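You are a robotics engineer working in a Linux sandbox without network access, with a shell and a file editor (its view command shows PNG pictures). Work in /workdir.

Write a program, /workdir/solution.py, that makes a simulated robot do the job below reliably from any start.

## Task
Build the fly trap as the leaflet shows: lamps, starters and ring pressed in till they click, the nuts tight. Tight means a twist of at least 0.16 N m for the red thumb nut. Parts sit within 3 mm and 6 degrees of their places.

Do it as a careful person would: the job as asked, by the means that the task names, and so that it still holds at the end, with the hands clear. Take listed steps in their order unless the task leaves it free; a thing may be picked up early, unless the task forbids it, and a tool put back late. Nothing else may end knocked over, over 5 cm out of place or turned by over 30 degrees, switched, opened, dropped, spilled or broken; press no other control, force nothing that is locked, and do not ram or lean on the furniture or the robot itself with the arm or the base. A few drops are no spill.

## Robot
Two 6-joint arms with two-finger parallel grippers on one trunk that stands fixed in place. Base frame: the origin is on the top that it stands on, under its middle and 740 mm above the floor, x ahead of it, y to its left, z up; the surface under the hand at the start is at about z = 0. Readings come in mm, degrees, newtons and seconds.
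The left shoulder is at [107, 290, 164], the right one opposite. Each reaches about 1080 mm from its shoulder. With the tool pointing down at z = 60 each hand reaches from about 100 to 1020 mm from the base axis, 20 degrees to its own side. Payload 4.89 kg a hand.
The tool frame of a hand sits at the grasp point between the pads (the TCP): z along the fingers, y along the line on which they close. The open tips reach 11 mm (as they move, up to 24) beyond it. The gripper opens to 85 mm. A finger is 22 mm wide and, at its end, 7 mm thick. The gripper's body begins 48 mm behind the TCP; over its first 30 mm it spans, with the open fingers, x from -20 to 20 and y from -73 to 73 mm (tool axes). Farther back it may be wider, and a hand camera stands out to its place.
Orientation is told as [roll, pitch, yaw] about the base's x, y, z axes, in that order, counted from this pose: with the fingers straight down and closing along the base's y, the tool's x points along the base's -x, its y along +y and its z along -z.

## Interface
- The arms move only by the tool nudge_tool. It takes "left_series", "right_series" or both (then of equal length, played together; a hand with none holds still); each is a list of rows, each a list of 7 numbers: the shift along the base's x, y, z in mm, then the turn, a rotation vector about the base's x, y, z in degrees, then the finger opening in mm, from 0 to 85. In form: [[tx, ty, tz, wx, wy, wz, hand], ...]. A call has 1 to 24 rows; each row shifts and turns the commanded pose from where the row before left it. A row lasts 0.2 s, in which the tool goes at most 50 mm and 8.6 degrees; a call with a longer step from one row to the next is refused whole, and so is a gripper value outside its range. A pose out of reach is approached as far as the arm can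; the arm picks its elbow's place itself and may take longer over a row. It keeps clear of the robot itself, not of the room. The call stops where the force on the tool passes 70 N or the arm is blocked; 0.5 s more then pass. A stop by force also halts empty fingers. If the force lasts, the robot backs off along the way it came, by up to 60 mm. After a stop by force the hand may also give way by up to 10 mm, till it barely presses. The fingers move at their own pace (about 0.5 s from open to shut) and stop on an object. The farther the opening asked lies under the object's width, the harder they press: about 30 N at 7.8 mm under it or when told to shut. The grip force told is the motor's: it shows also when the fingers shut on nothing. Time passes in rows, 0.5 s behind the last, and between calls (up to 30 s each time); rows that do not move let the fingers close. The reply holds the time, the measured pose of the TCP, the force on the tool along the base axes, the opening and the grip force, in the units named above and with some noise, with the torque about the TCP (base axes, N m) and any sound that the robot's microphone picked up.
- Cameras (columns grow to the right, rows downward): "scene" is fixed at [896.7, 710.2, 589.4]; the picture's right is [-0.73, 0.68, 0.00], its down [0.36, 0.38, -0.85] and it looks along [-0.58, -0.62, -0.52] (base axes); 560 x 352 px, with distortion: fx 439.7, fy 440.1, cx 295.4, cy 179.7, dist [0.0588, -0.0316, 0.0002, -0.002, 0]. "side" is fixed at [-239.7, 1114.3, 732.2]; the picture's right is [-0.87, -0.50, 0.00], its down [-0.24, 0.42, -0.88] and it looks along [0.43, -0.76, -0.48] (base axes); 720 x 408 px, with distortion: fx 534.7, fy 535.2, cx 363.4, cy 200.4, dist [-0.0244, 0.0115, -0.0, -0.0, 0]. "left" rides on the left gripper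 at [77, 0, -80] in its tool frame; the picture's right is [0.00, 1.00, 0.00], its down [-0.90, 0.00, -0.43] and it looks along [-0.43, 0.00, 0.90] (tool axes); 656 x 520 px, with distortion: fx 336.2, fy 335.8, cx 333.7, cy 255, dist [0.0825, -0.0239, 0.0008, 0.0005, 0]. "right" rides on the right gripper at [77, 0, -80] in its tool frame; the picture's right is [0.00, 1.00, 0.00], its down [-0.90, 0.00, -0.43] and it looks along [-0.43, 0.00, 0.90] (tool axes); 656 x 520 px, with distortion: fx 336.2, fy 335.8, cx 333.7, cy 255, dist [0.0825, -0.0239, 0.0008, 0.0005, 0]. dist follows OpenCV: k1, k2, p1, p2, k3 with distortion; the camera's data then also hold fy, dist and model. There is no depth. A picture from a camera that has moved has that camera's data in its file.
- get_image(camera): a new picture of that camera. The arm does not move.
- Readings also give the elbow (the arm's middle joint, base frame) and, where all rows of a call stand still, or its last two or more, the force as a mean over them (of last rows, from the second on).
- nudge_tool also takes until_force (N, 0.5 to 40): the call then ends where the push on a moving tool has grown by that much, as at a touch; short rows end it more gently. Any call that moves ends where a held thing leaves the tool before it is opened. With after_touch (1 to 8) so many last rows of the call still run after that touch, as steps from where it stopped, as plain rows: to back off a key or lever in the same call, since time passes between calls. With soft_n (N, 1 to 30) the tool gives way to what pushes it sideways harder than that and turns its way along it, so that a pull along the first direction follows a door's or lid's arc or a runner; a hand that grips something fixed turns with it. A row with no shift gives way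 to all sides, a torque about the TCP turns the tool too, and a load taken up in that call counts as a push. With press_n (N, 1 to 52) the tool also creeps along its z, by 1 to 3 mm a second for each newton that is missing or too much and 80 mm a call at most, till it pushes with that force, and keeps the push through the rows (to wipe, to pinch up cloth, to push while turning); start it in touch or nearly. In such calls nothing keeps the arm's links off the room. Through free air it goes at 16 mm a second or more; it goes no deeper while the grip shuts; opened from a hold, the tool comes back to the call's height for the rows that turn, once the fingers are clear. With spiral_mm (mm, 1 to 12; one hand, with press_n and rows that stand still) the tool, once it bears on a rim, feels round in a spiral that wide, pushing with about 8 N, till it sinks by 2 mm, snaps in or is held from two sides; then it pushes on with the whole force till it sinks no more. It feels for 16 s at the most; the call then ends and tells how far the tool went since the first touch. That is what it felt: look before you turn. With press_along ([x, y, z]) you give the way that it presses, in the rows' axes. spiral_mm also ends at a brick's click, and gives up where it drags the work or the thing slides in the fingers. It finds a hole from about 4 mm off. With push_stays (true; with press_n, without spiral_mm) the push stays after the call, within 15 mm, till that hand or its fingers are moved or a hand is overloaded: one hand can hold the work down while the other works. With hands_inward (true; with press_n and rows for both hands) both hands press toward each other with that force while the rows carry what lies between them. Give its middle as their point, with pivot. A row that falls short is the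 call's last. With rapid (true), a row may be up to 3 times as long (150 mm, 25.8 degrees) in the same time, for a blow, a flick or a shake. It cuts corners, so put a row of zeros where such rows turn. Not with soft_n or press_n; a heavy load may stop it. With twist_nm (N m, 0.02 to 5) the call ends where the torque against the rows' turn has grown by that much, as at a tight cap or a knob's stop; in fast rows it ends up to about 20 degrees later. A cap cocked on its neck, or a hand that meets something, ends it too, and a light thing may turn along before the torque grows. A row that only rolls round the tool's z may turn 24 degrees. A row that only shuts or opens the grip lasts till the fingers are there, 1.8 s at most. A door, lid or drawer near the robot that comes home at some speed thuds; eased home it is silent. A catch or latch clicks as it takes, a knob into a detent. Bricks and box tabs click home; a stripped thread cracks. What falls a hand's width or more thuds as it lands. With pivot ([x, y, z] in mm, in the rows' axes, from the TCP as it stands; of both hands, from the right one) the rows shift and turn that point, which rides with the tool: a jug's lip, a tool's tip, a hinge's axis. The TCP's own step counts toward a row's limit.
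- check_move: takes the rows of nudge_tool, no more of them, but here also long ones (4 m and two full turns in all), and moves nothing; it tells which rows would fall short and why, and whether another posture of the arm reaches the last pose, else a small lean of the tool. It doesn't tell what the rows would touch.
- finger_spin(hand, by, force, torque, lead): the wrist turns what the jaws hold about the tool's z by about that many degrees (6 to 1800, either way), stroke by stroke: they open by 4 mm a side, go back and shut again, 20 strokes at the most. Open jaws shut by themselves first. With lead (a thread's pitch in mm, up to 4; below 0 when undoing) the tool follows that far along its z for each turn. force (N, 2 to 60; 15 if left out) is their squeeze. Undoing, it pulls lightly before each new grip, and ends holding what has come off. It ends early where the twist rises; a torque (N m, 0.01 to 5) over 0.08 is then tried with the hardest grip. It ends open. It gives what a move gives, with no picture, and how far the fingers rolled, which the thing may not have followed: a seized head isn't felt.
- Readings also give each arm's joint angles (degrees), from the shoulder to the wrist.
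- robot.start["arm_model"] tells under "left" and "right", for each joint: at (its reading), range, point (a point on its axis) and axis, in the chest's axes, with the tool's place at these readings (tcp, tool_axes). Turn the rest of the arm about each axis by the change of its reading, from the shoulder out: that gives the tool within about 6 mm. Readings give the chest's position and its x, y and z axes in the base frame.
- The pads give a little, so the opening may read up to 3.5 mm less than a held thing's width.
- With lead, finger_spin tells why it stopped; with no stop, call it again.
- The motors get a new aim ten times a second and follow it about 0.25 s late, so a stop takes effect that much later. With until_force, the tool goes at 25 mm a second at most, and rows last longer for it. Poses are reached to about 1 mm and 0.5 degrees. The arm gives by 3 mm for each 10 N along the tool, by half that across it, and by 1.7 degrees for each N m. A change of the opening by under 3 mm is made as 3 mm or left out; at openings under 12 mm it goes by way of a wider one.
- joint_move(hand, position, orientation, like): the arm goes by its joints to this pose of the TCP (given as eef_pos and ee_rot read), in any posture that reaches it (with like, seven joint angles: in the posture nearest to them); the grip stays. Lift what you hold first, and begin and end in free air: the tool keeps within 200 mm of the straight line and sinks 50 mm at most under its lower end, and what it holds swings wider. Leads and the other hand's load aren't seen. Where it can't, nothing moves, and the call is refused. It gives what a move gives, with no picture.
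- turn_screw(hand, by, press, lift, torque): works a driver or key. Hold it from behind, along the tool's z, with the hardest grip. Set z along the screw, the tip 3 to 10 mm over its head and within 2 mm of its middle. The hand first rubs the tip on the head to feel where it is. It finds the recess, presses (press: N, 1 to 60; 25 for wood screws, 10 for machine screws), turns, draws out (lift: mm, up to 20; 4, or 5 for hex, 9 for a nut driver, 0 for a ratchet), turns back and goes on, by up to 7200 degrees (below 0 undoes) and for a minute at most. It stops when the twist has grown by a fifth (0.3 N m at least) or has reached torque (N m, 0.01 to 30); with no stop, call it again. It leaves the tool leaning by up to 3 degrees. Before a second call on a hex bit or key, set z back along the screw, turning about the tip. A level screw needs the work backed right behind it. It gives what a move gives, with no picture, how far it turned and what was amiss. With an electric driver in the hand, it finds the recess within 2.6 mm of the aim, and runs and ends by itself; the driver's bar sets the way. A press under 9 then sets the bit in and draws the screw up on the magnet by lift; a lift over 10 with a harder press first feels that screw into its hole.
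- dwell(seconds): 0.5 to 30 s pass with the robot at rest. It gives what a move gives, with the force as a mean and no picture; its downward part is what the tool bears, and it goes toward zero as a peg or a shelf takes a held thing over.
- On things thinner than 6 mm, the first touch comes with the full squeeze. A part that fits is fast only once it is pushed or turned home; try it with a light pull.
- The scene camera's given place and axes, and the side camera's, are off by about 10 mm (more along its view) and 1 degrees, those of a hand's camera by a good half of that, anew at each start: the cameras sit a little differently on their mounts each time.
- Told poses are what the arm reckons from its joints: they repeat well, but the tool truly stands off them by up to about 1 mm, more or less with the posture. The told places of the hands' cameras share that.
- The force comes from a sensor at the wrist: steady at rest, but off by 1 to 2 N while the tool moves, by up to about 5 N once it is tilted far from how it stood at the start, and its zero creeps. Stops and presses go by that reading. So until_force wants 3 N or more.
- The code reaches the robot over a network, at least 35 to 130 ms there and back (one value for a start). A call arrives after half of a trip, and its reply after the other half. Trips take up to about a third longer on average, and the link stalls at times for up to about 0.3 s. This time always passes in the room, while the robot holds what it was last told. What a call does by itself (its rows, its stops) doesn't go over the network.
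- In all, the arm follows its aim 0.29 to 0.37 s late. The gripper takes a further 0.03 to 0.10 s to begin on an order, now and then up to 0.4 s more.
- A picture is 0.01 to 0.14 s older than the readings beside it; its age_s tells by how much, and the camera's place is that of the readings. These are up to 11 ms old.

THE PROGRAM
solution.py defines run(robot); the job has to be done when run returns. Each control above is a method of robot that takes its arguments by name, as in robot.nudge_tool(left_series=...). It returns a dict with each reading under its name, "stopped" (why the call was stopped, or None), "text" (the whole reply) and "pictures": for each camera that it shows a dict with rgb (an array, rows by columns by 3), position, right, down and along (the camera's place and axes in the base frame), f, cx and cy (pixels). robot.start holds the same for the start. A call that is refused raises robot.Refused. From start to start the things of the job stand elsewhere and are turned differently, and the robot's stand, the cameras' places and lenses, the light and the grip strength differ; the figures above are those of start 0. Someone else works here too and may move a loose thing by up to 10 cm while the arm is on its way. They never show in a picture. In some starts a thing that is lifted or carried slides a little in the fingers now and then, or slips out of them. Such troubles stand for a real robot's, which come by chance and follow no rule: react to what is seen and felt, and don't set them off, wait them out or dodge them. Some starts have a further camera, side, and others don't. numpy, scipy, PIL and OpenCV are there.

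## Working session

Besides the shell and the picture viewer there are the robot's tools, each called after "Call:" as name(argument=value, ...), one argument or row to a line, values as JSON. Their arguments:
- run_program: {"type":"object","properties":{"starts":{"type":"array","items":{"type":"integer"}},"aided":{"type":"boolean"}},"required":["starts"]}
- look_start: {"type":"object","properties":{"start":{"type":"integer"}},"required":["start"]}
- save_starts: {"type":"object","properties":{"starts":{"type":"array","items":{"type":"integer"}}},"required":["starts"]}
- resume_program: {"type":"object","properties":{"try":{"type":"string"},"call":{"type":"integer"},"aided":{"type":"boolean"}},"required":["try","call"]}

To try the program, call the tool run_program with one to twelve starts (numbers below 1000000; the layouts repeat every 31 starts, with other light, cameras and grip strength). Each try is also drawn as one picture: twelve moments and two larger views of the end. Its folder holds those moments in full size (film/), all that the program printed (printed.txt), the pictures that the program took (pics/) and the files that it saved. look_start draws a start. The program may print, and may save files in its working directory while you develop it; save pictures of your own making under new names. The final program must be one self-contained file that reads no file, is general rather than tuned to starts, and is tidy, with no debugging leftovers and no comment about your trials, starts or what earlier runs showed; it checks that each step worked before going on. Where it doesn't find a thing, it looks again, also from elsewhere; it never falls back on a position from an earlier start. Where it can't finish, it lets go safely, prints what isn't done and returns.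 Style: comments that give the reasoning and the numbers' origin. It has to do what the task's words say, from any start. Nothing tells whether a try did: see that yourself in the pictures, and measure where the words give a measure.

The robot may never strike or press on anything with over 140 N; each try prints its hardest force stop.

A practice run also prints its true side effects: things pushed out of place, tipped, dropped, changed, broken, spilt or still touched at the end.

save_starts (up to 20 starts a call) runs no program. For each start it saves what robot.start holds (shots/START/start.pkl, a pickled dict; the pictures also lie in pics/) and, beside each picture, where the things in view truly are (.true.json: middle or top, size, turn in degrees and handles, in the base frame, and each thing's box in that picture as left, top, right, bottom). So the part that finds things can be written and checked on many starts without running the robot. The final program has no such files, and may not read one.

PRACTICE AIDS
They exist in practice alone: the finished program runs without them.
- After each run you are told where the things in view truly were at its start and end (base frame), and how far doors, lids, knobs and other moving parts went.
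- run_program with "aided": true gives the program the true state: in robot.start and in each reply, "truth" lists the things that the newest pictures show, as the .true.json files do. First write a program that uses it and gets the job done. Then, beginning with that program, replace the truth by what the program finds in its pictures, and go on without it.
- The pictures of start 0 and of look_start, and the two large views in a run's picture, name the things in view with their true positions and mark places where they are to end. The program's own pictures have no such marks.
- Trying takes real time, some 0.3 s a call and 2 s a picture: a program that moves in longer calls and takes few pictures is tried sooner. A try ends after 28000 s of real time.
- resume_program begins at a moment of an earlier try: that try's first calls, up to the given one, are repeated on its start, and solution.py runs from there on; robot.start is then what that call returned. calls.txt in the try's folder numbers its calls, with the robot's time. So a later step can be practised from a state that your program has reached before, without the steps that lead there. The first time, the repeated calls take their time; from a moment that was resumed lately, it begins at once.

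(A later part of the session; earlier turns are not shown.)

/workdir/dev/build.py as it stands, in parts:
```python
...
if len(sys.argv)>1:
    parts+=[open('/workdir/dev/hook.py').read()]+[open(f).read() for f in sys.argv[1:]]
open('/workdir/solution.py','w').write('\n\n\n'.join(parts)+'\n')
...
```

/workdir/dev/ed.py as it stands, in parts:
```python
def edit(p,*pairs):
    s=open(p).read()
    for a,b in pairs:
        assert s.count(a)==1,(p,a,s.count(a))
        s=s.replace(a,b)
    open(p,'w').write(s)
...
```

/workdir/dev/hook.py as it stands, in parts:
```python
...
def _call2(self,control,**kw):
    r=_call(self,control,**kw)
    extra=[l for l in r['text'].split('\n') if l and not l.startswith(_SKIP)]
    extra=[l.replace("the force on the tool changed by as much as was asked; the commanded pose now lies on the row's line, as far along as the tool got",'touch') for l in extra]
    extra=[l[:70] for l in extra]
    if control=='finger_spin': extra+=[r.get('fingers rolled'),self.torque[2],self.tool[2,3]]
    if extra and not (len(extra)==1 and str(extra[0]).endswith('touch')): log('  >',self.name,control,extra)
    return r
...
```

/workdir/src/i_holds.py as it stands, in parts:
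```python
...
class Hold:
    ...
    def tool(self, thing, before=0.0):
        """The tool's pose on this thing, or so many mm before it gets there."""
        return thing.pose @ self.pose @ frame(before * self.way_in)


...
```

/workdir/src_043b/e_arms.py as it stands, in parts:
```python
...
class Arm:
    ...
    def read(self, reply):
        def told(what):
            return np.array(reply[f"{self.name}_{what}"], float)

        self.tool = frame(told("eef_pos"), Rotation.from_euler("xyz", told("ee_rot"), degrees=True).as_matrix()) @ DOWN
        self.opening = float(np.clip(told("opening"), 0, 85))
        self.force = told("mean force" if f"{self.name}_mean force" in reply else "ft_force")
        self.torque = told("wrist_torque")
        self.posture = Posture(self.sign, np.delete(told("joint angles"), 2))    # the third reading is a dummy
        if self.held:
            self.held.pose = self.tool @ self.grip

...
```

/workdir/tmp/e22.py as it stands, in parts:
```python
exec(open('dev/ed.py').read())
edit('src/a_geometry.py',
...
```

```bash
cd /workdir && cat > tmp/e23.py <<'EOF'
exec(open('dev/ed.py').read())
edit('src/e_arms.py',("""        self.torque = told("wrist_torque")
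""",""))
edit('dev/hook.py',("self.torque[2],self.tool[2,3]","r[self.name+'_wrist_torque'][2],self.tool[2,3]"))
EOF
python tmp/e23.py; grep -n "torque" dev/hook.py dev/main.py | cut -c1-160; cat dev/args.py; rm -rf src_043b; cp -r src src_044; python dev/build.py dev/args.py dev/main.py; df -h /workdir | tail -1
```

```text
dev/hook.py:84:    if control=='finger_spin': extra+=[r.get('fingers rolled'),r[self.name+'_wrist_torque'][2],self.tool[2,3]]
dev/hook.py:98:def say(shop,arm,tag=''): log(tag,rel(shop,arm),'F',F(shop,arm),'T',arm.torque,'op',arm.opening)
dev/main.py:20:                arm.call('finger_spin',hand=arm.name,by=60,lead=PITCH,force=15,torque=tq); arm.aim=arm.tool; log('   NUT tq',tq); truth(arm,'nut'
FROM,FIRST,LAST,SPIN=None,0,99,True
built 2708 lines
/dev/vda        252G   13G   69G  15% /
```

Call:
run_program(
  starts=[47,48,77,93,94,95,96,97,98,99,100,104],
)

```text
start 47: the program ran to its end; ended at 2210 s after 964 calls; force stops 0; side effects: none; picture: runs/044_start47/film.png
truly, at the start (base frame, mm): wide grille middle [445.0, 305.0, 59.0], turned -94.0 degrees; narrow grille middle [377.0, 370.0, 59.0], turned -94.0 degrees; wide grille middle [481.0, 302.0, 59.0], turned -94.0 degrees; narrow grille middle [369.0, 248.0, 59.0], turned -94.0 degrees; yellow trap card middle [409.0, 307.0, 59.0], turned -94.0 degrees; grooved post middle [286.0, 437.0, 72.0], turned -90.0 degrees; grooved post middle [286.0, 401.0, 72.0], turned -90.0 degrees; grooved post middle [286.0, 365.0, 72.0], turned -90.0 degrees; grooved post middle [286.0, 329.0, 72.0], turned -90.0 degrees; fly trap roof middle [394.0, -209.0, 12.0], turned -90.0 degrees; orange catch tray middle [153.0, -267.0, 10.0], turned -108.0 degrees; blue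 lamp middle [186.0, 77.0, 8.0], turned 164.0 degrees; lamp starter middle [105.0, 85.0, 11.0], turned 34.0 degrees; blue lamp middle [228.0, 537.0, 8.0], turned -98.0 degrees; lamp starter middle [100.0, 276.0, 11.0], turned -54.0 degrees; red thumb nut middle [263.0, -371.0, 8.0], turned -41.0 degrees
truly, at the end (base frame, mm): wide grille middle [377.0, 52.0, 98.0], turned -90.0 degrees; narrow grille middle [324.0, 144.0, 98.0], turned 1.0 degrees; wide grille middle [271.0, 51.0, 98.0], turned -90.0 degrees; narrow grille middle [325.0, -42.0, 98.0], turned -180.0 degrees; yellow trap card middle [351.0, 51.0, 86.0], turned -90.0 degrees; grooved post middle [271.0, -42.0, 97.0], turned 179.0 degrees; grooved post middle [270.0, 144.0, 97.0], turned -180.0 degrees; grooved post middle [377.0, -42.0, 97.0], turned 179.0 degrees; grooved post middle [376.0, 145.0, 97.0], turned -90.0 degrees; fly trap roof middle [324.0, 51.0, 164.0], turned -90.0 degrees; orange catch tray middle [279.0, 50.0, 16.0], turned -90.0 degrees; blue lamp middle [315.0, 78.0, 86.0], turned 90.0 degrees; lamp starter middle [315.0, 117.0, 55.0], turned 153.0 degrees; blue lamp middle [315.0, 24.0, 86.0], turned -90.0 degrees; lamp starter middle [316.0, -15.0, 55.0], turned 13.0 degrees; red thumb nut middle [271.0, -42.0, 165.0], turned -177.0 degrees
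starter: the starter had to be moved first
The fly trap is built.

start 48: the program ran to its end; ended at 2112 s after 887 calls; force stops 0; side effects: none; picture: runs/044_start48/film.png
truly, at the start (base frame, mm): wide grille middle [493.0, 358.0, 59.0], turned -80.0 degrees; narrow grille middle [412.0, 406.0, 59.0], turned -80.0 degrees; wide grille middle [529.0, 364.0, 59.0], turned -80.0 degrees; narrow grille middle [433.0, 285.0, 59.0], turned -80.0 degrees; yellow trap card middle [458.0, 352.0, 59.0], turned -80.0 degrees; grooved post middle [339.0, 430.0, 72.0], turned -92.0 degrees; grooved post middle [338.0, 394.0, 72.0], turned -92.0 degrees; grooved post middle [337.0, 358.0, 72.0], turned -92.0 degrees; grooved post middle [336.0, 322.0, 72.0], turned -92.0 degrees; fly trap roof middle [465.0, -225.0, 12.0], turned -90.0 degrees; orange catch tray middle [200.0, 11.0, 10.0], turned -179.0 degrees; blue lamp middle [233.0, 493.0, 8.0], turned 62.0 degrees; lamp starter middle [251.0, 132.0, 11.0], turned 19.0 degrees; blue lamp middle [98.0, 123.0, 8.0], turned 66.0 degrees; lamp starter middle [552.0, 95.0, 11.0], turned -18.0 degrees; red thumb nut middle [298.0, -388.0, 8.0], turned -116.0 degrees
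truly, at the end (base frame, mm): wide grille middle [426.0, 50.0, 98.0], turned 90.0 degrees; narrow grille middle [373.0, 143.0, 98.0], turned 0.0 degrees; wide grille middle [321.0, 51.0, 98.0], turned -90.0 degrees; narrow grille middle [373.0, -42.0, 98.0], turned 0.0 degrees; yellow trap card middle [401.0, 51.0, 86.0], turned -90.0 degrees; grooved post middle [320.0, -42.0, 97.0], turned 90.0 degrees; grooved post middle [320.0, 144.0, 97.0], turned -180.0 degrees; grooved post middle [425.0, -43.0, 97.0], turned 0.0 degrees; grooved post middle [426.0, 143.0, 97.0], turned -90.0 degrees; fly trap roof middle [373.0, 50.0, 164.0], turned -90.0 degrees; orange catch tray middle [329.0, 51.0, 16.0], turned -90.0 degrees; blue lamp middle [365.0, 24.0, 86.0], turned 90.0 degrees; lamp starter middle [365.0, -15.0, 55.0], turned 179.0 degrees; blue lamp middle [365.0, 78.0, 86.0], turned 90.0 degrees; lamp starter middle [365.0, 117.0, 55.0], turned -1.0 degrees; red thumb nut middle [320.0, -42.0, 165.0], turned -129.0 degrees
lamp: the lamp had to be moved first
The fly trap is built.

start 77: the program ran to its end; ended at 2184 s after 968 calls; force stops 0; side effects: none; picture: runs/044_start77/film.png
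truly, at the start (base frame, mm): wide grille middle [556.0, 250.0, 59.0], turned -93.0 degrees; narrow grille middle [488.0, 315.0, 59.0], turned -93.0 degrees; wide grille middle [592.0, 248.0, 59.0], turned -93.0 degrees; narrow grille middle [481.0, 193.0, 59.0], turned -93.0 degrees; yellow trap card middle [520.0, 252.0, 59.0], turned -93.0 degrees; grooved post middle [354.0, 462.0, 72.0], turned -76.0 degrees; grooved post middle [363.0, 427.0, 72.0], turned -76.0 degrees; grooved post middle [372.0, 392.0, 72.0], turned -76.0 degrees; grooved post middle [380.0, 357.0, 72.0], turned -76.0 degrees; fly trap roof middle [451.0, -205.0, 12.0], turned -90.0 degrees; orange catch tray middle [202.0, 180.0, 10.0], turned 106.0 degrees; blue lamp middle [265.0, 561.0, 8.0], turned 126.0 degrees; lamp starter middle [251.0, 321.0, 11.0], turned 59.0 degrees; blue lamp middle [551.0, 59.0, 8.0], turned -129.0 degrees; lamp starter middle [248.0, 28.0, 11.0], turned 84.0 degrees; red thumb nut middle [138.0, -327.0, 8.0], turned 140.0 degrees
truly, at the end (base frame, mm): wide grille middle [426.0, 53.0, 98.0], turned -89.0 degrees; narrow grille middle [372.0, 145.0, 98.0], turned 1.0 degrees; wide grille middle [320.0, 51.0, 98.0], turned -90.0 degrees; narrow grille middle [374.0, -40.0, 98.0], turned 1.0 degrees; yellow trap card middle [400.0, 53.0, 86.0], turned 90.0 degrees; grooved post middle [321.0, -41.0, 97.0], turned 91.0 degrees; grooved post middle [319.0, 145.0, 97.0], turned 1.0 degrees; grooved post middle [427.0, -40.0, 97.0], turned -1.0 degrees; grooved post middle [425.0, 146.0, 97.0], turned 2.0 degrees; fly trap roof middle [373.0, 52.0, 164.0], turned -89.0 degrees; orange catch tray middle [330.0, 52.0, 16.0], turned -89.0 degrees; blue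 lamp middle [365.0, 25.0, 86.0], turned -89.0 degrees; lamp starter middle [364.0, 118.0, 55.0], turned 2.0 degrees; blue lamp middle [364.0, 79.0, 86.0], turned -89.0 degrees; lamp starter middle [365.0, -14.0, 55.0], turned 10.0 degrees; red thumb nut middle [426.0, -40.0, 165.0], turned -158.0 degrees
card: the card slipped out of the fingers
post: the post does not go in
nut: the nut slipped out of the fingers
The fly trap is built.

start 93: the program ran to its end; ended at 2109 s after 882 calls; force stops 0; side effects: none; picture: runs/044_start93/film.png
truly, at the start (base frame, mm): wide grille middle [483.0, 280.0, 59.0], turned -90.0 degrees; narrow grille middle [411.0, 341.0, 59.0], turned -90.0 degrees; wide grille middle [519.0, 280.0, 59.0], turned -90.0 degrees; narrow grille middle [411.0, 219.0, 59.0], turned -90.0 degrees; yellow trap card middle [447.0, 280.0, 59.0], turned -90.0 degrees; grooved post middle [347.0, 362.0, 72.0], turned -96.0 degrees; grooved post middle [343.0, 327.0, 72.0], turned -96.0 degrees; grooved post middle [340.0, 291.0, 72.0], turned -96.0 degrees; grooved post middle [336.0, 255.0, 72.0], turned -96.0 degrees; fly trap roof middle [438.0, -331.0, 12.0], turned -97.0 degrees; orange catch tray middle [183.0, -118.0, 10.0], turned -110.0 degrees; blue lamp middle [382.0, 473.0, 8.0], turned 118.0 degrees; lamp starter middle [241.0, 363.0, 11.0], turned -93.0 degrees; blue lamp middle [607.0, 285.0, 8.0], turned -172.0 degrees; lamp starter middle [535.0, 24.0, 11.0], turned 163.0 degrees; red thumb nut middle [229.0, -443.0, 8.0], turned -57.0 degrees
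truly, at the end (base frame, mm): wide grille middle [427.0, 0.0, 98.0], turned -90.0 degrees; narrow grille middle [373.0, 95.0, 98.0], turned 0.0 degrees; wide grille middle [320.0, 1.0, 98.0], turned -90.0 degrees; narrow grille middle [373.0, -91.0, 98.0], turned 180.0 degrees; yellow trap card middle [401.0, 1.0, 86.0], turned 90.0 degrees; grooved post middle [320.0, -91.0, 97.0], turned 90.0 degrees; grooved post middle [320.0, 95.0, 97.0], turned -90.0 degrees; grooved post middle [426.0, -92.0, 97.0], turned 180.0 degrees; grooved post middle [426.0, 95.0, 97.0], turned 179.0 degrees; fly trap roof middle [374.0, 2.0, 164.0], turned -90.0 degrees; orange catch tray middle [329.0, 1.0, 16.0], turned -90.0 degrees; blue lamp middle [365.0, 28.0, 86.0], turned -90.0 degrees; lamp starter middle [365.0, 67.0, 55.0], turned 179.0 degrees; blue lamp middle [365.0, -26.0, 86.0], turned -90.0 degrees; lamp starter middle [365.0, -65.0, 55.0], turned 2.0 degrees; red thumb nut middle [320.0, -92.0, 165.0], turned -20.0 degrees
The fly trap is built.

start 94: the program ran to its end; ended at 2103 s after 893 calls; force stops 0; side effects: none; picture: runs/044_start94/film.png
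truly, at the start (base frame, mm): wide grille middle [477.0, 237.0, 59.0], turned -90.0 degrees; narrow grille middle [405.0, 298.0, 59.0], turned -90.0 degrees; wide grille middle [513.0, 237.0, 59.0], turned -90.0 degrees; narrow grille middle [404.0, 176.0, 59.0], turned -90.0 degrees; yellow trap card middle [441.0, 237.0, 59.0], turned -90.0 degrees; grooved post middle [336.0, 314.0, 72.0], turned -92.0 degrees; grooved post middle [335.0, 278.0, 72.0], turned -92.0 degrees; grooved post middle [333.0, 242.0, 72.0], turned -92.0 degrees; grooved post middle [332.0, 206.0, 72.0], turned -92.0 degrees; fly trap roof middle [449.0, -337.0, 12.0], turned -94.0 degrees; orange catch tray middle [207.0, -54.0, 10.0], turned 8.0 degrees; blue lamp middle [232.0, 153.0, 8.0], turned 10.0 degrees; lamp starter middle [665.0, 101.0, 11.0], turned -82.0 degrees; blue lamp middle [521.0, 9.0, 8.0], turned -64.0 degrees; lamp starter middle [127.0, 305.0, 11.0], turned 23.0 degrees; red thumb nut middle [203.0, -248.0, 8.0], turned 140.0 degrees
truly, at the end (base frame, mm): wide grille middle [427.0, -50.0, 98.0], turned 90.0 degrees; narrow grille middle [375.0, 44.0, 98.0], turned 0.0 degrees; wide grille middle [321.0, -50.0, 98.0], turned -90.0 degrees; narrow grille middle [374.0, -142.0, 98.0], turned 180.0 degrees; yellow trap card middle [401.0, -51.0, 86.0], turned -90.0 degrees; grooved post middle [320.0, -142.0, 97.0], turned 177.0 degrees; grooved post middle [321.0, 44.0, 97.0], turned -90.0 degrees; grooved post middle [426.0, -143.0, 97.0], turned 178.0 degrees; grooved post middle [427.0, 43.0, 97.0], turned -180.0 degrees; fly trap roof middle [374.0, -49.0, 164.0], turned -90.0 degrees; orange catch tray middle [330.0, -49.0, 16.0], turned -90.0 degrees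; blue lamp middle [365.0, -76.0, 86.0], turned 89.0 degrees; lamp starter middle [366.0, 17.0, 55.0], turned 1.0 degrees; blue lamp middle [365.0, -22.0, 86.0], turned -90.0 degrees; lamp starter middle [365.0, -115.0, 55.0], turned -168.0 degrees; red thumb nut middle [320.0, -142.0, 165.0], turned -2.0 degrees
starter: the starter had to be moved first
The fly trap is built.

start 95: the program ran to its end; ended at 2195 s after 945 calls; force stops 0; side effects: none; picture: runs/044_start95/film.png
truly, at the start (base frame, mm): wide grille middle [467.0, 373.0, 59.0], turned -92.0 degrees; narrow grille middle [396.0, 436.0, 59.0], turned -92.0 degrees; wide grille middle [503.0, 372.0, 59.0], turned -92.0 degrees; narrow grille middle [393.0, 314.0, 59.0], turned -92.0 degrees; yellow trap card middle [431.0, 374.0, 59.0], turned -92.0 degrees; grooved post middle [332.0, 476.0, 72.0], turned -90.0 degrees; grooved post middle [332.0, 440.0, 72.0], turned -90.0 degrees; grooved post middle [332.0, 404.0, 72.0], turned -90.0 degrees; grooved post middle [332.0, 368.0, 72.0], turned -90.0 degrees; fly trap roof middle [425.0, -267.0, 12.0], turned -90.0 degrees; orange catch tray middle [177.0, -25.0, 10.0], turned -89.0 degrees; blue lamp middle [479.0, 551.0, 8.0], turned 115.0 degrees; lamp starter middle [307.0, 573.0, 11.0], turned -154.0 degrees; blue lamp middle [611.0, 130.0, 8.0], turned 24.0 degrees; lamp starter middle [237.0, 245.0, 11.0], turned -168.0 degrees; red thumb nut middle [422.0, -411.0, 8.0], turned 178.0 degrees
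truly, at the end (base frame, mm): wide grille middle [426.0, 100.0, 98.0], turned -90.0 degrees; narrow grille middle [373.0, 193.0, 98.0], turned 180.0 degrees; wide grille middle [320.0, 100.0, 98.0], turned -90.0 degrees; narrow grille middle [373.0, 7.0, 98.0], turned 0.0 degrees; yellow trap card middle [398.0, 101.0, 86.0], turned -90.0 degrees; grooved post middle [320.0, 8.0, 97.0], turned 178.0 degrees; grooved post middle [320.0, 194.0, 97.0], turned -179.0 degrees; grooved post middle [426.0, 7.0, 97.0], turned 179.0 degrees; grooved post middle [426.0, 194.0, 97.0], turned 1.0 degrees; fly trap roof middle [373.0, 101.0, 164.0], turned -90.0 degrees; orange catch tray middle [331.0, 101.0, 16.0], turned -90.0 degrees; blue lamp middle [365.0, 128.0, 86.0], turned -90.0 degrees; lamp starter middle [365.0, 167.0, 55.0], turned -180.0 degrees; blue lamp middle [365.0, 74.0, 86.0], turned -90.0 degrees; lamp starter middle [365.0, 35.0, 55.0], turned 2.0 degrees; red thumb nut middle [320.0, 8.0, 165.0], turned 120.0 degrees
post: the post can't be made out in the hand
wide grille: the wide grille does not go in
ring: the ring had to be moved first
ring: the ring slipped out of the fingers
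The fly trap is built.

start 96: the program ran to its end; ended at 2114 s after 921 calls; force stops 0; side effects: none; picture: runs/044_start96/film.png
truly, at the start (base frame, mm): wide grille middle [492.0, 232.0, 59.0], turned -91.0 degrees; narrow grille middle [421.0, 295.0, 59.0], turned -91.0 degrees; wide grille middle [528.0, 232.0, 59.0], turned -91.0 degrees; narrow grille middle [419.0, 173.0, 59.0], turned -91.0 degrees; yellow trap card middle [456.0, 233.0, 59.0], turned -91.0 degrees; grooved post middle [358.0, 351.0, 72.0], turned -94.0 degrees; grooved post middle [355.0, 315.0, 72.0], turned -94.0 degrees; grooved post middle [353.0, 279.0, 72.0], turned -94.0 degrees; grooved post middle [351.0, 243.0, 72.0], turned -94.0 degrees; fly trap roof middle [465.0, -325.0, 12.0], turned -90.0 degrees; orange catch tray middle [124.0, -250.0, 10.0], turned -30.0 degrees; blue lamp middle [145.0, -57.0, 8.0], turned -87.0 degrees; lamp starter middle [515.0, 54.0, 11.0], turned 58.0 degrees; blue lamp middle [137.0, 261.0, 8.0], turned 119.0 degrees; lamp starter middle [251.0, 85.0, 11.0], turned -21.0 degrees; red thumb nut middle [223.0, -316.0, 8.0], turned 148.0 degrees
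truly, at the end (base frame, mm): wide grille middle [425.0, -49.0, 98.0], turned -90.0 degrees; narrow grille middle [372.0, 45.0, 98.0], turned 0.0 degrees; wide grille middle [319.0, -49.0, 98.0], turned -90.0 degrees; narrow grille middle [371.0, -141.0, 98.0], turned 180.0 degrees; yellow trap card middle [399.0, -48.0, 86.0], turned -90.0 degrees; grooved post middle [318.0, -141.0, 97.0], turned -90.0 degrees; grooved post middle [318.0, 45.0, 97.0], turned -90.0 degrees; grooved post middle [424.0, -141.0, 97.0], turned 179.0 degrees; grooved post middle [425.0, 45.0, 97.0], turned 180.0 degrees; fly trap roof middle [371.0, -48.0, 164.0], turned 90.0 degrees; orange catch tray middle [330.0, -48.0, 16.0], turned -90.0 degrees; blue lamp middle [363.0, -21.0, 86.0], turned 90.0 degrees; lamp starter middle [363.0, -114.0, 55.0], turned -178.0 degrees; blue lamp middle [363.0, -75.0, 86.0], turned 90.0 degrees; lamp starter middle [364.0, 18.0, 55.0], turned 1.0 degrees; red thumb nut middle [425.0, 45.0, 165.0], turned 173.0 degrees
tray: the tray had to be moved first
lamp: the lamp is not where it was
The fly trap is built.

start 97: the program ran to its end; ended at 2050 s after 882 calls; force stops 0; side effects: none; picture: runs/044_start97/film.png
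truly, at the start (base frame, mm): wide grille middle [538.0, 331.0, 59.0], turned -63.0 degrees; narrow grille middle [446.0, 354.0, 59.0], turned -63.0 degrees; wide grille middle [570.0, 348.0, 59.0], turned -63.0 degrees; narrow grille middle [501.0, 245.0, 59.0], turned -63.0 degrees; yellow trap card middle [506.0, 315.0, 59.0], turned -63.0 degrees; grooved post middle [353.0, 447.0, 72.0], turned -90.0 degrees; grooved post middle [353.0, 411.0, 72.0], turned -90.0 degrees; grooved post middle [353.0, 375.0, 72.0], turned -90.0 degrees; grooved post middle [353.0, 339.0, 72.0], turned -90.0 degrees; fly trap roof middle [452.0, -193.0, 12.0], turned -90.0 degrees; orange catch tray middle [172.0, 87.0, 10.0], turned 37.0 degrees; blue lamp middle [220.0, 278.0, 8.0], turned 171.0 degrees; lamp starter middle [544.0, 144.0, 11.0], turned -29.0 degrees; blue lamp middle [286.0, 244.0, 8.0], turned 5.0 degrees; lamp starter middle [97.0, 224.0, 11.0], turned -124.0 degrees; red thumb nut middle [282.0, -183.0, 8.0], turned 106.0 degrees
truly, at the end (base frame, mm): wide grille middle [427.0, 50.0, 98.0], turned -90.0 degrees; narrow grille middle [372.0, 143.0, 98.0], turned 0.0 degrees; wide grille middle [321.0, 49.0, 98.0], turned -90.0 degrees; narrow grille middle [374.0, -43.0, 98.0], turned 0.0 degrees; yellow trap card middle [401.0, 51.0, 86.0], turned -90.0 degrees; grooved post middle [321.0, -43.0, 97.0], turned 89.0 degrees; grooved post middle [320.0, 143.0, 97.0], turned 180.0 degrees; grooved post middle [427.0, -42.0, 97.0], turned 0.0 degrees; grooved post middle [426.0, 144.0, 97.0], turned 1.0 degrees; fly trap roof middle [374.0, 50.0, 164.0], turned -90.0 degrees; orange catch tray middle [331.0, 51.0, 16.0], turned -90.0 degrees; blue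 lamp middle [365.0, 24.0, 86.0], turned 90.0 degrees; lamp starter middle [365.0, -15.0, 55.0], turned -179.0 degrees; blue lamp middle [365.0, 78.0, 86.0], turned 90.0 degrees; lamp starter middle [364.0, 117.0, 55.0], turned 178.0 degrees; red thumb nut middle [320.0, -42.0, 165.0], turned 80.0 degrees
tray: the tray is not where it was
ring: the ring had to be moved first
The fly trap is built.

start 98: the program ran to its end; ended at 2148 s after 968 calls; force stops 0; side effects: none; picture: runs/044_start98/film.png
truly, at the start (base frame, mm): wide grille middle [511.0, 168.0, 59.0], turned -97.0 degrees; narrow grille middle [447.0, 237.0, 59.0], turned -97.0 degrees; wide grille middle [547.0, 164.0, 59.0], turned -97.0 degrees; narrow grille middle [433.0, 116.0, 59.0], turned -97.0 degrees; yellow trap card middle [476.0, 173.0, 59.0], turned -97.0 degrees; grooved post middle [370.0, 292.0, 72.0], turned -94.0 degrees; grooved post middle [368.0, 256.0, 72.0], turned -94.0 degrees; grooved post middle [365.0, 220.0, 72.0], turned -94.0 degrees; grooved post middle [362.0, 184.0, 72.0], turned -94.0 degrees; fly trap roof middle [465.0, -425.0, 12.0], turned -90.0 degrees; orange catch tray middle [122.0, -235.0, 10.0], turned -172.0 degrees; blue lamp middle [86.0, 161.0, 8.0], turned 105.0 degrees; lamp starter middle [236.0, -110.0, 11.0], turned 40.0 degrees; blue lamp middle [101.0, -90.0, 8.0], turned -66.0 degrees; lamp starter middle [258.0, 266.0, 11.0], turned -161.0 degrees; red thumb nut middle [285.0, -467.0, 8.0], turned -13.0 degrees
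truly, at the end (base frame, mm): wide grille middle [429.0, -145.0, 98.0], turned -90.0 degrees; narrow grille middle [377.0, -52.0, 98.0], turned 0.0 degrees; wide grille middle [323.0, -146.0, 98.0], turned -90.0 degrees; narrow grille middle [375.0, -238.0, 98.0], turned 179.0 degrees; yellow trap card middle [403.0, -146.0, 86.0], turned -91.0 degrees; grooved post middle [322.0, -238.0, 97.0], turned 180.0 degrees; grooved post middle [323.0, -52.0, 97.0], turned 180.0 degrees; grooved post middle [428.0, -239.0, 97.0], turned 179.0 degrees; grooved post middle [429.0, -53.0, 97.0], turned 179.0 degrees; fly trap roof middle [375.0, -146.0, 164.0], turned -90.0 degrees; orange catch tray middle [330.0, -146.0, 16.0], turned -91.0 degrees; blue lamp middle [367.0, -173.0, 86.0], turned 89.0 degrees; lamp starter middle [368.0, -80.0, 55.0], turned -167.0 degrees; blue lamp middle [367.0, -119.0, 86.0], turned -90.0 degrees; lamp starter middle [366.0, -212.0, 55.0], turned -2.0 degrees; red thumb nut middle [427.0, -240.0, 165.0], turned -41.0 degrees
roof: the fingers were stopped on their way to the roof
roof: the roof is not where it was
nut: the nut does not go in
ring: the ring had to be moved first
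The fly trap is built.

start 99: the program ran to its end; ended at 2189 s after 926 calls; force stops 0; side effects: none; picture: runs/044_start99/film.png
truly, at the start (base frame, mm): wide grille middle [553.0, 216.0, 59.0], turned -117.0 degrees; narrow grille middle [516.0, 303.0, 59.0], turned -117.0 degrees; wide grille middle [585.0, 200.0, 59.0], turned -117.0 degrees; narrow grille middle [461.0, 194.0, 59.0], turned -117.0 degrees; yellow trap card middle [521.0, 232.0, 59.0], turned -117.0 degrees; grooved post middle [318.0, 322.0, 72.0], turned -81.0 degrees; grooved post middle [324.0, 286.0, 72.0], turned -81.0 degrees; grooved post middle [329.0, 251.0, 72.0], turned -81.0 degrees; grooved post middle [335.0, 215.0, 72.0], turned -81.0 degrees; fly trap roof middle [454.0, -349.0, 12.0], turned -91.0 degrees; orange catch tray middle [285.0, -304.0, 10.0], turned -160.0 degrees; blue lamp middle [204.0, 24.0, 8.0], turned 86.0 degrees; lamp starter middle [155.0, 270.0, 11.0], turned 117.0 degrees; blue lamp middle [407.0, 472.0, 8.0], turned -89.0 degrees; lamp starter middle [204.0, -176.0, 11.0], turned -136.0 degrees; red thumb nut middle [201.0, -487.0, 8.0], turned 133.0 degrees
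truly, at the end (base frame, mm): wide grille middle [427.0, -49.0, 98.0], turned -90.0 degrees; narrow grille middle [372.0, 43.0, 98.0], turned -180.0 degrees; wide grille middle [320.0, -50.0, 98.0], turned -89.0 degrees; narrow grille middle [375.0, -144.0, 98.0], turned 1.0 degrees; yellow trap card middle [398.0, -50.0, 86.0], turned 90.0 degrees; grooved post middle [321.0, -144.0, 97.0], turned -180.0 degrees; grooved post middle [319.0, 43.0, 97.0], turned -90.0 degrees; grooved post middle [427.0, -143.0, 97.0], turned -179.0 degrees; grooved post middle [426.0, 44.0, 97.0], turned -179.0 degrees; fly trap roof middle [373.0, -50.0, 164.0], turned 91.0 degrees; orange catch tray middle [329.0, -50.0, 16.0], turned -90.0 degrees; blue lamp middle [365.0, -23.0, 86.0], turned 90.0 degrees; lamp starter middle [366.0, -116.0, 55.0], turned 179.0 degrees; blue lamp middle [365.0, -77.0, 86.0], turned -90.0 degrees; lamp starter middle [365.0, 16.0, 55.0], turned -179.0 degrees; red thumb nut middle [321.0, -143.0, 165.0], turned 142.0 degrees
post: the post slipped out of the fingers
The fly trap is built.

start 100: the program ran to its end; ended at 2166 s after 900 calls; force stops 0; side effects: none; picture: runs/044_start100/film.png
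truly, at the start (base frame, mm): wide grille middle [598.0, 189.0, 59.0], turned -86.0 degrees; narrow grille middle [522.0, 244.0, 59.0], turned -86.0 degrees; wide grille middle [634.0, 191.0, 59.0], turned -86.0 degrees; narrow grille middle [531.0, 122.0, 59.0], turned -86.0 degrees; yellow trap card middle [562.0, 186.0, 59.0], turned -86.0 degrees; grooved post middle [410.0, 312.0, 72.0], turned -96.0 degrees; grooved post middle [406.0, 277.0, 72.0], turned -96.0 degrees; grooved post middle [402.0, 241.0, 72.0], turned -96.0 degrees; grooved post middle [398.0, 205.0, 72.0], turned -96.0 degrees; fly trap roof middle [465.0, -325.0, 12.0], turned -90.0 degrees; orange catch tray middle [262.0, -287.0, 10.0], turned 27.0 degrees; blue lamp middle [361.0, 455.0, 8.0], turned -110.0 degrees; lamp starter middle [189.0, 70.0, 11.0], turned -78.0 degrees; blue lamp middle [99.0, 245.0, 8.0], turned -38.0 degrees; lamp starter middle [147.0, 332.0, 11.0], turned -134.0 degrees; red thumb nut middle [322.0, -412.0, 8.0], turned 70.0 degrees
truly, at the end (base frame, mm): wide grille middle [426.0, -50.0, 98.0], turned 90.0 degrees; narrow grille middle [374.0, 43.0, 98.0], turned 0.0 degrees; wide grille middle [320.0, -49.0, 98.0], turned -90.0 degrees; narrow grille middle [372.0, -142.0, 98.0], turned 0.0 degrees; yellow trap card middle [400.0, -50.0, 86.0], turned -90.0 degrees; grooved post middle [319.0, -142.0, 97.0], turned -91.0 degrees; grooved post middle [320.0, 43.0, 97.0], turned 0.0 degrees; grooved post middle [426.0, -143.0, 97.0], turned 180.0 degrees; grooved post middle [426.0, 43.0, 97.0], turned 180.0 degrees; fly trap roof middle [373.0, -49.0, 164.0], turned -90.0 degrees; orange catch tray middle [331.0, -50.0, 16.0], turned -90.0 degrees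; blue lamp middle [365.0, -22.0, 86.0], turned -91.0 degrees; lamp starter middle [365.0, 17.0, 55.0], turned 168.0 degrees; blue lamp middle [626.0, -57.0, 8.0], turned 133.0 degrees; lamp starter middle [364.0, -115.0, 55.0], turned -14.0 degrees; red thumb nut middle [320.0, 44.0, 165.0], turned 97.0 degrees
starter: the starter had to be moved first
The fly trap is built.

start 104: the program ran to its end; ended at 2218 s after 977 calls; force stops 0; side effects: none; picture: runs/044_start104/film.png
truly, at the start (base frame, mm): wide grille middle [496.0, 221.0, 59.0], turned -105.0 degrees; narrow grille middle [443.0, 299.0, 59.0], turned -105.0 degrees; wide grille middle [531.0, 212.0, 59.0], turned -105.0 degrees; narrow grille middle [410.0, 182.0, 59.0], turned -105.0 degrees; yellow trap card middle [461.0, 231.0, 59.0], turned -105.0 degrees; grooved post middle [329.0, 329.0, 72.0], turned -89.0 degrees; grooved post middle [330.0, 293.0, 72.0], turned -89.0 degrees; grooved post middle [330.0, 257.0, 72.0], turned -89.0 degrees; grooved post middle [331.0, 221.0, 72.0], turned -89.0 degrees; fly trap roof middle [434.0, -295.0, 12.0], turned -91.0 degrees; orange catch tray middle [416.0, -548.0, 10.0], turned 70.0 degrees; blue lamp middle [397.0, 411.0, 8.0], turned -82.0 degrees; lamp starter middle [58.0, 165.0, 11.0], turned -144.0 degrees; blue lamp middle [197.0, 12.0, 8.0], turned 175.0 degrees; lamp starter middle [156.0, 371.0, 11.0], turned 80.0 degrees; red thumb nut middle [190.0, -530.0, 8.0], turned -31.0 degrees
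truly, at the end (base frame, mm): wide grille middle [427.0, -51.0, 98.0], turned 89.0 degrees; narrow grille middle [376.0, 43.0, 98.0], turned -1.0 degrees; wide grille middle [322.0, -49.0, 98.0], turned -91.0 degrees; narrow grille middle [373.0, -142.0, 98.0], turned 179.0 degrees; yellow trap card middle [402.0, -49.0, 86.0], turned -91.0 degrees; grooved post middle [319.0, -141.0, 97.0], turned 178.0 degrees; grooved post middle [324.0, 45.0, 97.0], turned -92.0 degrees; grooved post middle [426.0, -143.0, 97.0], turned 179.0 degrees; grooved post middle [430.0, 43.0, 97.0], turned 179.0 degrees; fly trap roof middle [374.0, -49.0, 164.0], turned -91.0 degrees; orange catch tray middle [331.0, -47.0, 16.0], turned -91.0 degrees; blue lamp middle [367.0, -22.0, 86.0], turned -91.0 degrees; lamp starter middle [368.0, 17.0, 55.0], turned 179.0 degrees; blue lamp middle [366.0, -76.0, 86.0], turned 89.0 degrees; lamp starter middle [365.0, -115.0, 55.0], turned -170.0 degrees; red thumb nut middle [320.0, -141.0, 165.0], turned 3.0 degrees
lamp: the lamp slipped out of the fingers
starter: the starter had to be moved first
roof: the roof is not where it was
The fly trap is built.
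```

```bash
cd /workdir && grep -v "STATE" runs/044_start100/log.txt | awk '/SEAT 1 /,/SEAT 4 /' | cut -c1-190
```

```text
[104 155s c25] SEAT 1 lamp build_in real 228
[110 167s c25]     fit_resting < look_again [110] [0.91] 293 [0.02 0.08 0.08 0.   0.   0.04] 95
[114 174s c25]   picked left 36.0 cost 0.0 F [ 0.  -0.5 -0.2]
[125 190s c25]     fit_held < measure_grip [123, 125] [0.86 0.5 ] 493 [ 0.59  0.1  -0.17 -0.    0.19 -0.13] 95
[125 190s c27]     fit_resting < hand_over [125] [0.52] 163 [ 0.91 -0.16 -0.04  0.22  0.19 -0.22] 9
[130 200s c27]   handed to right 11.6
[136 216s c27]   hover right watched True [ -6.76  25.82  82.6   -0.49   0.04 180.  ]
[140 218s c28]     fit_trap < place_trap [138] [0.99] 949 [-0.19  0.34  0.32  0.    0.06 -0.21] 584
[140 218s c28]     fit_trap < sight [140] [0.84] 932 [-0.26  0.36 -0.72  0.08  0.01  0.19] 399
[140 218s c28]     fit_held < measure_grip [138, 140] [0.54 0.91] 228 [-0.79 -0.08  1.37  0.    0.33  0.01] 42
[145 225s c29]     fit_trap < place_trap [143] [0.97] 1048 [-0.01 -0.28  0.21  0.03 -0.01  0.  ] 615
[145 225s c30]     fit_trap < sight [145] [0.88] 858 [-0.25  0.59 -0.93  0.06  0.02  0.19] 399
[145 225s c30]     fit_held < measure_grip [143, 145] [0.45 0.94] 222 [ 0.04 -0.09 -0.12  0.    0.05 -0.01] 40
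[148 233s c31]    stop on way to -4: out 1.2 [ -7.82  26.79  36.21  -0.1    0.22 179.71] F [0.1 0.4 0.2]
[149 236s c31]   > right nudge_tool ['heard: snap', 'stopped in row 13 (right hand): touch']
[149 236s c31]    stop on way to -14: out -0.3 [ -7.63  27.54  34.71  -0.1    0.06 179.81] F [-0.3 -0.6  0.6]
[155 242s c31]     fit_trap < place_trap [153] [0.98] 862 [-0.15  0.25 -0.34  0.01 -0.03  0.02] 520
[155 242s c31]     fit_trap < sight [155] [0.88] 845 [-0.12  0.31 -0.61  0.05  0.05  0.19] 396
[155 242s c31]     fit_resting < look_at_seat [153, 155] [0.69 0.83] 342 [ 0.17  0.09  1.3  -0.3   0.17  0.35] 72
[155 242s c31]     fit_resting < look_at_seat [153, 155] [0.67 0.83] 342 [ 0.19 -0.28 -1.62 -0.29  0.07 -0.08] 69
[155 242s c31]     fit_resting < look_at_seat [153, 155] [0.58 0.66] 359 [ 0.18 -0.06 -0.85 -0.31 -0.01 -0.29] 44
[155 242s c31]   seat out 1.3
[155 242s c31] SEAT 2 lamp build_in real 362
[162 254s c32]     fit_resting < look_again [162] [0.84] 262 [ 0.23  0.04  0.13 -0.    0.   -0.23] 71
[166 261s c32]   picked right 27.2 cost 1.0 F [ 0.   0.  -1.2]
[176 275s c32]     fit_held < measure_grip [174, 176] [0.49 0.66] 346 [-0.73  0.13  0.57 -0.    0.3   0.04] 38
[176 275s c34]     fit_resting < hand_over [176] [0.68] 152 [-0.93  1.08  0.98 -0.02 -0.13  0.28] 29
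[181 285s c34]   handed to left 11.6
[189 301s c34]   hover left watched True [ -7.97 -26.93  82.61  -0.13  -0.03   0.09]
[193 303s c35]     fit_trap < place_trap [191] [0.96] 899 [ 0.04  0.21 -0.08 -0.02  0.03  0.18] 506
[193 303s c35]     fit_trap < sight [193] [0.91] 837 [ 0.35 -0.23  0.1   0.06  0.09 -0.17] 404
[193 303s c35]     fit_held < measure_grip [191, 193] [0.65 0.72] 224 [-0.81  0.02  0.97 -0.    0.83  0.01] 37
[198 310s c36]     fit_trap < place_trap [196] [0.92] 996 [ 0.19  0.32 -0.25 -0.04 -0.05 -0.01] 516
[198 310s c36]     fit_trap < sight [198] [0.92] 767 [ 0.22 -0.52  0.36  0.09  0.13 -0.16] 389
[198 310s c36]     fit_held < measure_grip [196, 198] [0.51 0.77] 168 [ 0.05 -0.03 -0.05  0.   -0.19  0.  ] 21
[201 317s c37]    stop on way to -4: out 2.2 [ -8.48 -26.62  37.22  -0.04  -0.01  -0.18] F [ 0.1 -0.7  1.8]
[202 321s c37]   > left nudge_tool ['heard: snap', 'stopped in row 14 (left hand): touch']
[202 321s c37]    stop on way to -14: out 0.8 [ -8.08 -27.57  35.82  -0.14  -0.01  -0.18] F [ 0.  -0.8  1.7]
[208 326s c38]     fit_trap < place_trap [206] [0.95] 826 [-0.12 -0.07 -0.    0.03  0.04  0.02] 456
[208 326s c38]     fit_trap < sight [208] [0.92] 749 [ 0.35 -0.43  0.35  0.06  0.11 -0.18] 381
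[208 326s c38]     fit_resting < look_at_seat [206, 208] [0.65 0.85] 337 [ 0.25 -0.08  1.2   0.11  0.17 -0.17] 64
[208 326s c38]     fit_resting < look_at_seat [206, 208] [0.64 0.82] 337 [ 0.25  0.5  -1.93 -0.    0.18 -0.19] 60
[208 326s c38]     fit_resting < look_at_seat [206, 208] [0.49 0.65] 342 [ 0.21  0.1  -0.42  0.04  0.38 -0.69] 31
[208 326s c38]   seat out 1.2
[208 326s c38] SEAT 3 starter build_in real 500
[214 335s c38]     fit_resting < look_again [214] [1.] 72 [-0.05 -0.81 -0.12  0.01  0.   -0.04] 35
[220 346s c38]     fit_resting < look_again [220] [1.] 90 [ 0.    0.24  0.02  0.   -0.    0.12] 43
[224 353s c38]   picked right 21.2 cost 0.0 F [-0.2  0.1 -0.7]
[234 368s c39]     fit_held < measure_grip [232, 234] [0.76 0.71] 180 [ 0.12  0.11 -0.83 -0.   -0.47  0.03] 42
[234 368s c39]     fit_resting < hand_over [234] [1.] 78 [-0.89 -0.12 -0.23 -0.42 -0.16  0.11] 28
[239 377s c39]   handed to left 20.8
[246 396s c40]   hover left watched True [  -8.69   66.07   83.31   -0.24    0.   -180.  ]
[250 398s c40]     fit_trap < place_trap [248] [0.96] 444 [ 0.14  0.2   0.29 -0.03  0.22 -0.02] 242
[250 398s c40]     fit_trap < sight [250] [0.97] 658 [ 0.21 -0.35  0.48 -0.02 -0.   -0.14] 382
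[250 398s c40]     fit_held < measure_grip [248, 250] [0.9 1. ] 82 [-0.32  0.1  -0.27 -0.    0.33  0.  ] 25
[255 404s c40]     fit_trap < place_trap [253] [1.] 344 [ 0.04  0.02  0.17 -0.04 -0.06  0.  ] 195
[255 404s c40]     fit_trap < sight [255] [0.97] 601 [ 0.13 -0.46  0.33  0.03  0.03 -0.17] 347
[255 404s c40]     fit_held < measure_grip [253, 255] [0.75 0.84] 76 [-0.14  0.04  0.12 -0.    0.41  0.  ] 11
[257 410s c41]    stop on way to -4: out 1.2 [  -7.94   66.16   38.16    0.03    0.17 -179.99] F [ 0.1 -0.5  1.7]
[258 413s c41]   > left nudge_tool ['heard: snap', 'stopped in row 13 (left hand): touch']
[258 413s c41]    stop on way to -14: out -0.1 [  -7.87   65.86   36.86    0.18    0.17 -179.99] F [-0.5 -0.5  1.8]
[264 419s c41]     fit_trap < place_trap [262] [0.93] 576 [ 0.14  0.13 -0.28 -0.01  0.11  0.02] 309
[264 419s c41]     fit_trap < sight [264] [0.97] 624 [-0.06 -0.55  0.56  0.01 -0.05 -0.16] 360
[264 419s c41]     fit_resting < look_at_seat [262, 264] [0.85 0.98] 104 [-0.07  0.02 -0.06 -0.04 -0.1  -0.27] 35
[264 419s c41]     fit_resting < look_at_seat [262, 264] [0.54 0.57] 114 [-0.05 -0.11 -0.    0.09 -0.09  0.41] 13
[264 419s c41]     fit_resting < look_at_seat [262, 264] [0.43 0.49] 159 [-0.06 -0.16  0.2   0.01 -0.08  0.3 ] 6
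[264 419s c41]   seat out -0.1
[264 419s c41] SEAT 4 starter build_in real 630
```

View /workdir/runs/044_start100/film.png

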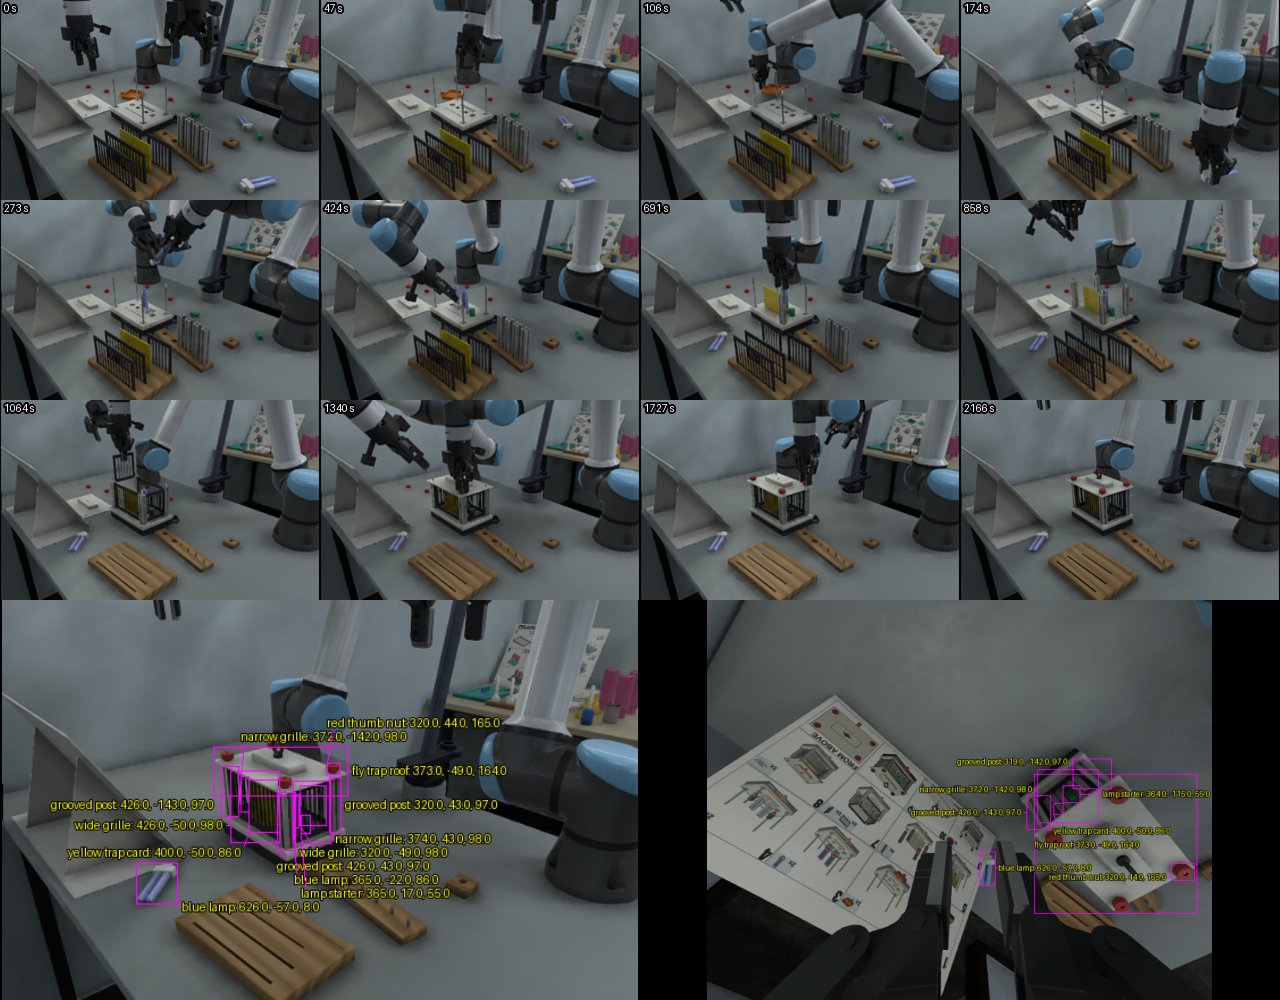

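```bash
cd /workdir && grep -v "STATE\|fit_trap" runs/044_start100/log.txt | awk '/SEAT 4 /,/SEAT 6 /' | cut -c1-190; cat tmp/c1.py
```

```text
[264 419s c41] SEAT 4 starter build_in real 630
[270 431s c42]     fit_resting < look_again [270] [0.99] 72 [ 0.04 -0.44  0.02 -0.    0.    0.27] 34
[277 442s c44]     fit_resting < look_again [277] [0.99] 77 [ 0.15  0.4   0.14 -0.    0.    0.24] 36
[281 450s c44]   picked right 36.0 cost 3.1 F [-1.6  0.  -0.3]
[287 463s c44]   set down right [173.8 204.1  72.5]
[287 463s c44] build_in:2485 / take:2447
[287 463s c44] PRINT starter: the starter had to be moved first
[295 477s c45]     fit_resting < look_again [295] [1.] 72 [ 2.06  0.88 -0.07 -0.01 -0.   -0.49] 33
[302 489s c46]     fit_resting < look_again [302] [0.96] 92 [ 0.44  0.02  0.03 -0.   -0.   -0.12] 41
[306 496s c46]   picked right 21.2 cost 0.0 F [ 0.4  0.  -0.4]
[316 511s c46]     fit_held < measure_grip [314, 316] [0.83 0.6 ] 178 [ 0.01  0.04 -0.02  0.   -0.1   0.01] 43
[316 511s c47]     fit_resting < hand_over [316] [0.84] 79 [-0.91  0.07 -0.17  0.05 -0.12  0.05] 23
[321 520s c47]   handed to left 21.2
[329 538s c47]   hover left watched True [ -7.84 -66.47  84.14   0.03   0.08  -0.2 ]
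[333 541s c48]     fit_held < measure_grip [331, 333] [0.85 1.  ] 85 [-0.52  0.16  0.12 -0.    0.25 -0.  ] 25
[338 546s c48]     fit_held < measure_grip [336, 338] [0.56 0.83] 79 [-0.31  0.06  0.3  -0.    0.55 -0.  ] 8
[340 552s c49]    stop on way to -4: out 1.3 [ -8.07 -65.94  38.28   0.07   0.04  -0.18] F [-0.2  -0.29  2.1 ]
[341 556s c49]   > left nudge_tool ['heard: snap', 'stopped in row 13 (left hand): touch']
[341 556s c49]    stop on way to -14: out -0.2 [ -7.7  -65.61  36.78  -0.03  -0.06  -0.18] F [-0.    0.01  1.9 ]
[347 561s c49]     fit_resting < look_at_seat [345, 347] [0.9  0.98] 104 [-0.02  0.01 -0.06  0.19 -0.09  0.03] 40
[347 561s c49]     fit_resting < look_at_seat [345, 347] [0.54 0.57] 114 [-0.04  0.04 -0.    0.05  0.07 -0.03] 13
[347 561s c49]     fit_resting < look_at_seat [345, 347] [0.47 0.45] 159 [-0.03  0.09  0.38  0.08  0.03  0.04] 7
[347 561s c49]   seat out -0.1
[347 561s c49] SEAT 5 card build_in real 816
[351 571s c50]   > left nudge_tool ['heard: pop']
[355 584s c50]     fit_resting < look_again [355] [0.98] 51 [-0.35  0.46  0.04  0.    0.02 -0.22] 14
[355 584s c50]     fit_resting < look_again [355] [1.] 154 [ 0.33  0.54 -0.01  0.    0.    0.22] 52
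[359 591s c50]   picked left 2.8 cost 0.0 F [-0.2 -0.4  0.4]
[364 607s c51]   hover left watched True [27.6   0.86 82.84  0.33 -0.01  0.15]
[368 610s c51]     fit_held < measure_grip [366, 368] [0.46 0.44] 301 [-0.79  0.01 -0.4   0.01  0.09  0.05] -6
[373 615s c52]     fit_held < measure_grip [371, 373] [0.99 0.8 ] 305 [ 0.24  0.26 -0.07  0.01  0.09  0.13] 53
[376 623s c52]    stop on way to -5: out 0.5 [28.01  0.77 33.53  0.2   0.08 -0.01] F [-0.2 -0.3  2.1]
[382 629s c53]     fit_resting < look_at_seat [380, 382] [1. 1.] 285 [ 0.55  0.06 -0.49  0.03 -0.27 -0.08] 74
[382 629s c53]     fit_resting < look_at_seat [380, 382] [0.89 0.57] 294 [ 0.37 -0.03 -0.01  0.09 -0.2  -0.09] 33
[382 629s c53]     fit_resting < look_at_seat [380, 382] [0.75 0.55] 306 [ 0.15 -0.04  0.    0.1  -0.08 -0.1 ] 23
[382 629s c53]     fit_resting < look_at_seat [380, 382] [1.   0.99] 307 [-2.58  0.1  -0.37  0.04 -1.84 -0.04] 78
[382 629s c53]     fit_resting < look_at_seat [380, 382] [0.   0.99] 285 [ 1.5  -0.06 -0.51 -0.05  1.25 -0.18] 6
[382 629s c53]   seat out -0.5
[382 629s c53] SEAT 6 post build_in real 909
exec(open('/workdir/dev/dv.py').read())
C=calls('runs/'+sys.argv[1]); a,b=int(sys.argv[2]),int(sys.argv[3])
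for n in range(a,b+1):
    name,kw,r=C[n]
    if name=='check_move': print(n,'check',r['text'][:80].replace('\n',' ')); continue
    if name=='get_image': print(n,'image',kw); continue
    h='left' if 'left_series' in kw or kw.get('hand')=='left' else 'right'
    print(n,h,len(kw.get(h+'_series',[])),{k:v for k,v in kw.items() if 'series' not in k},np.array(r[h+'_eef_pos']),np.array(r[h+'_ee_rot']),'F',np.array(r[h+'_ft_force']),r[h+'_opening'],(r['stopped'] or '')[:60])
```

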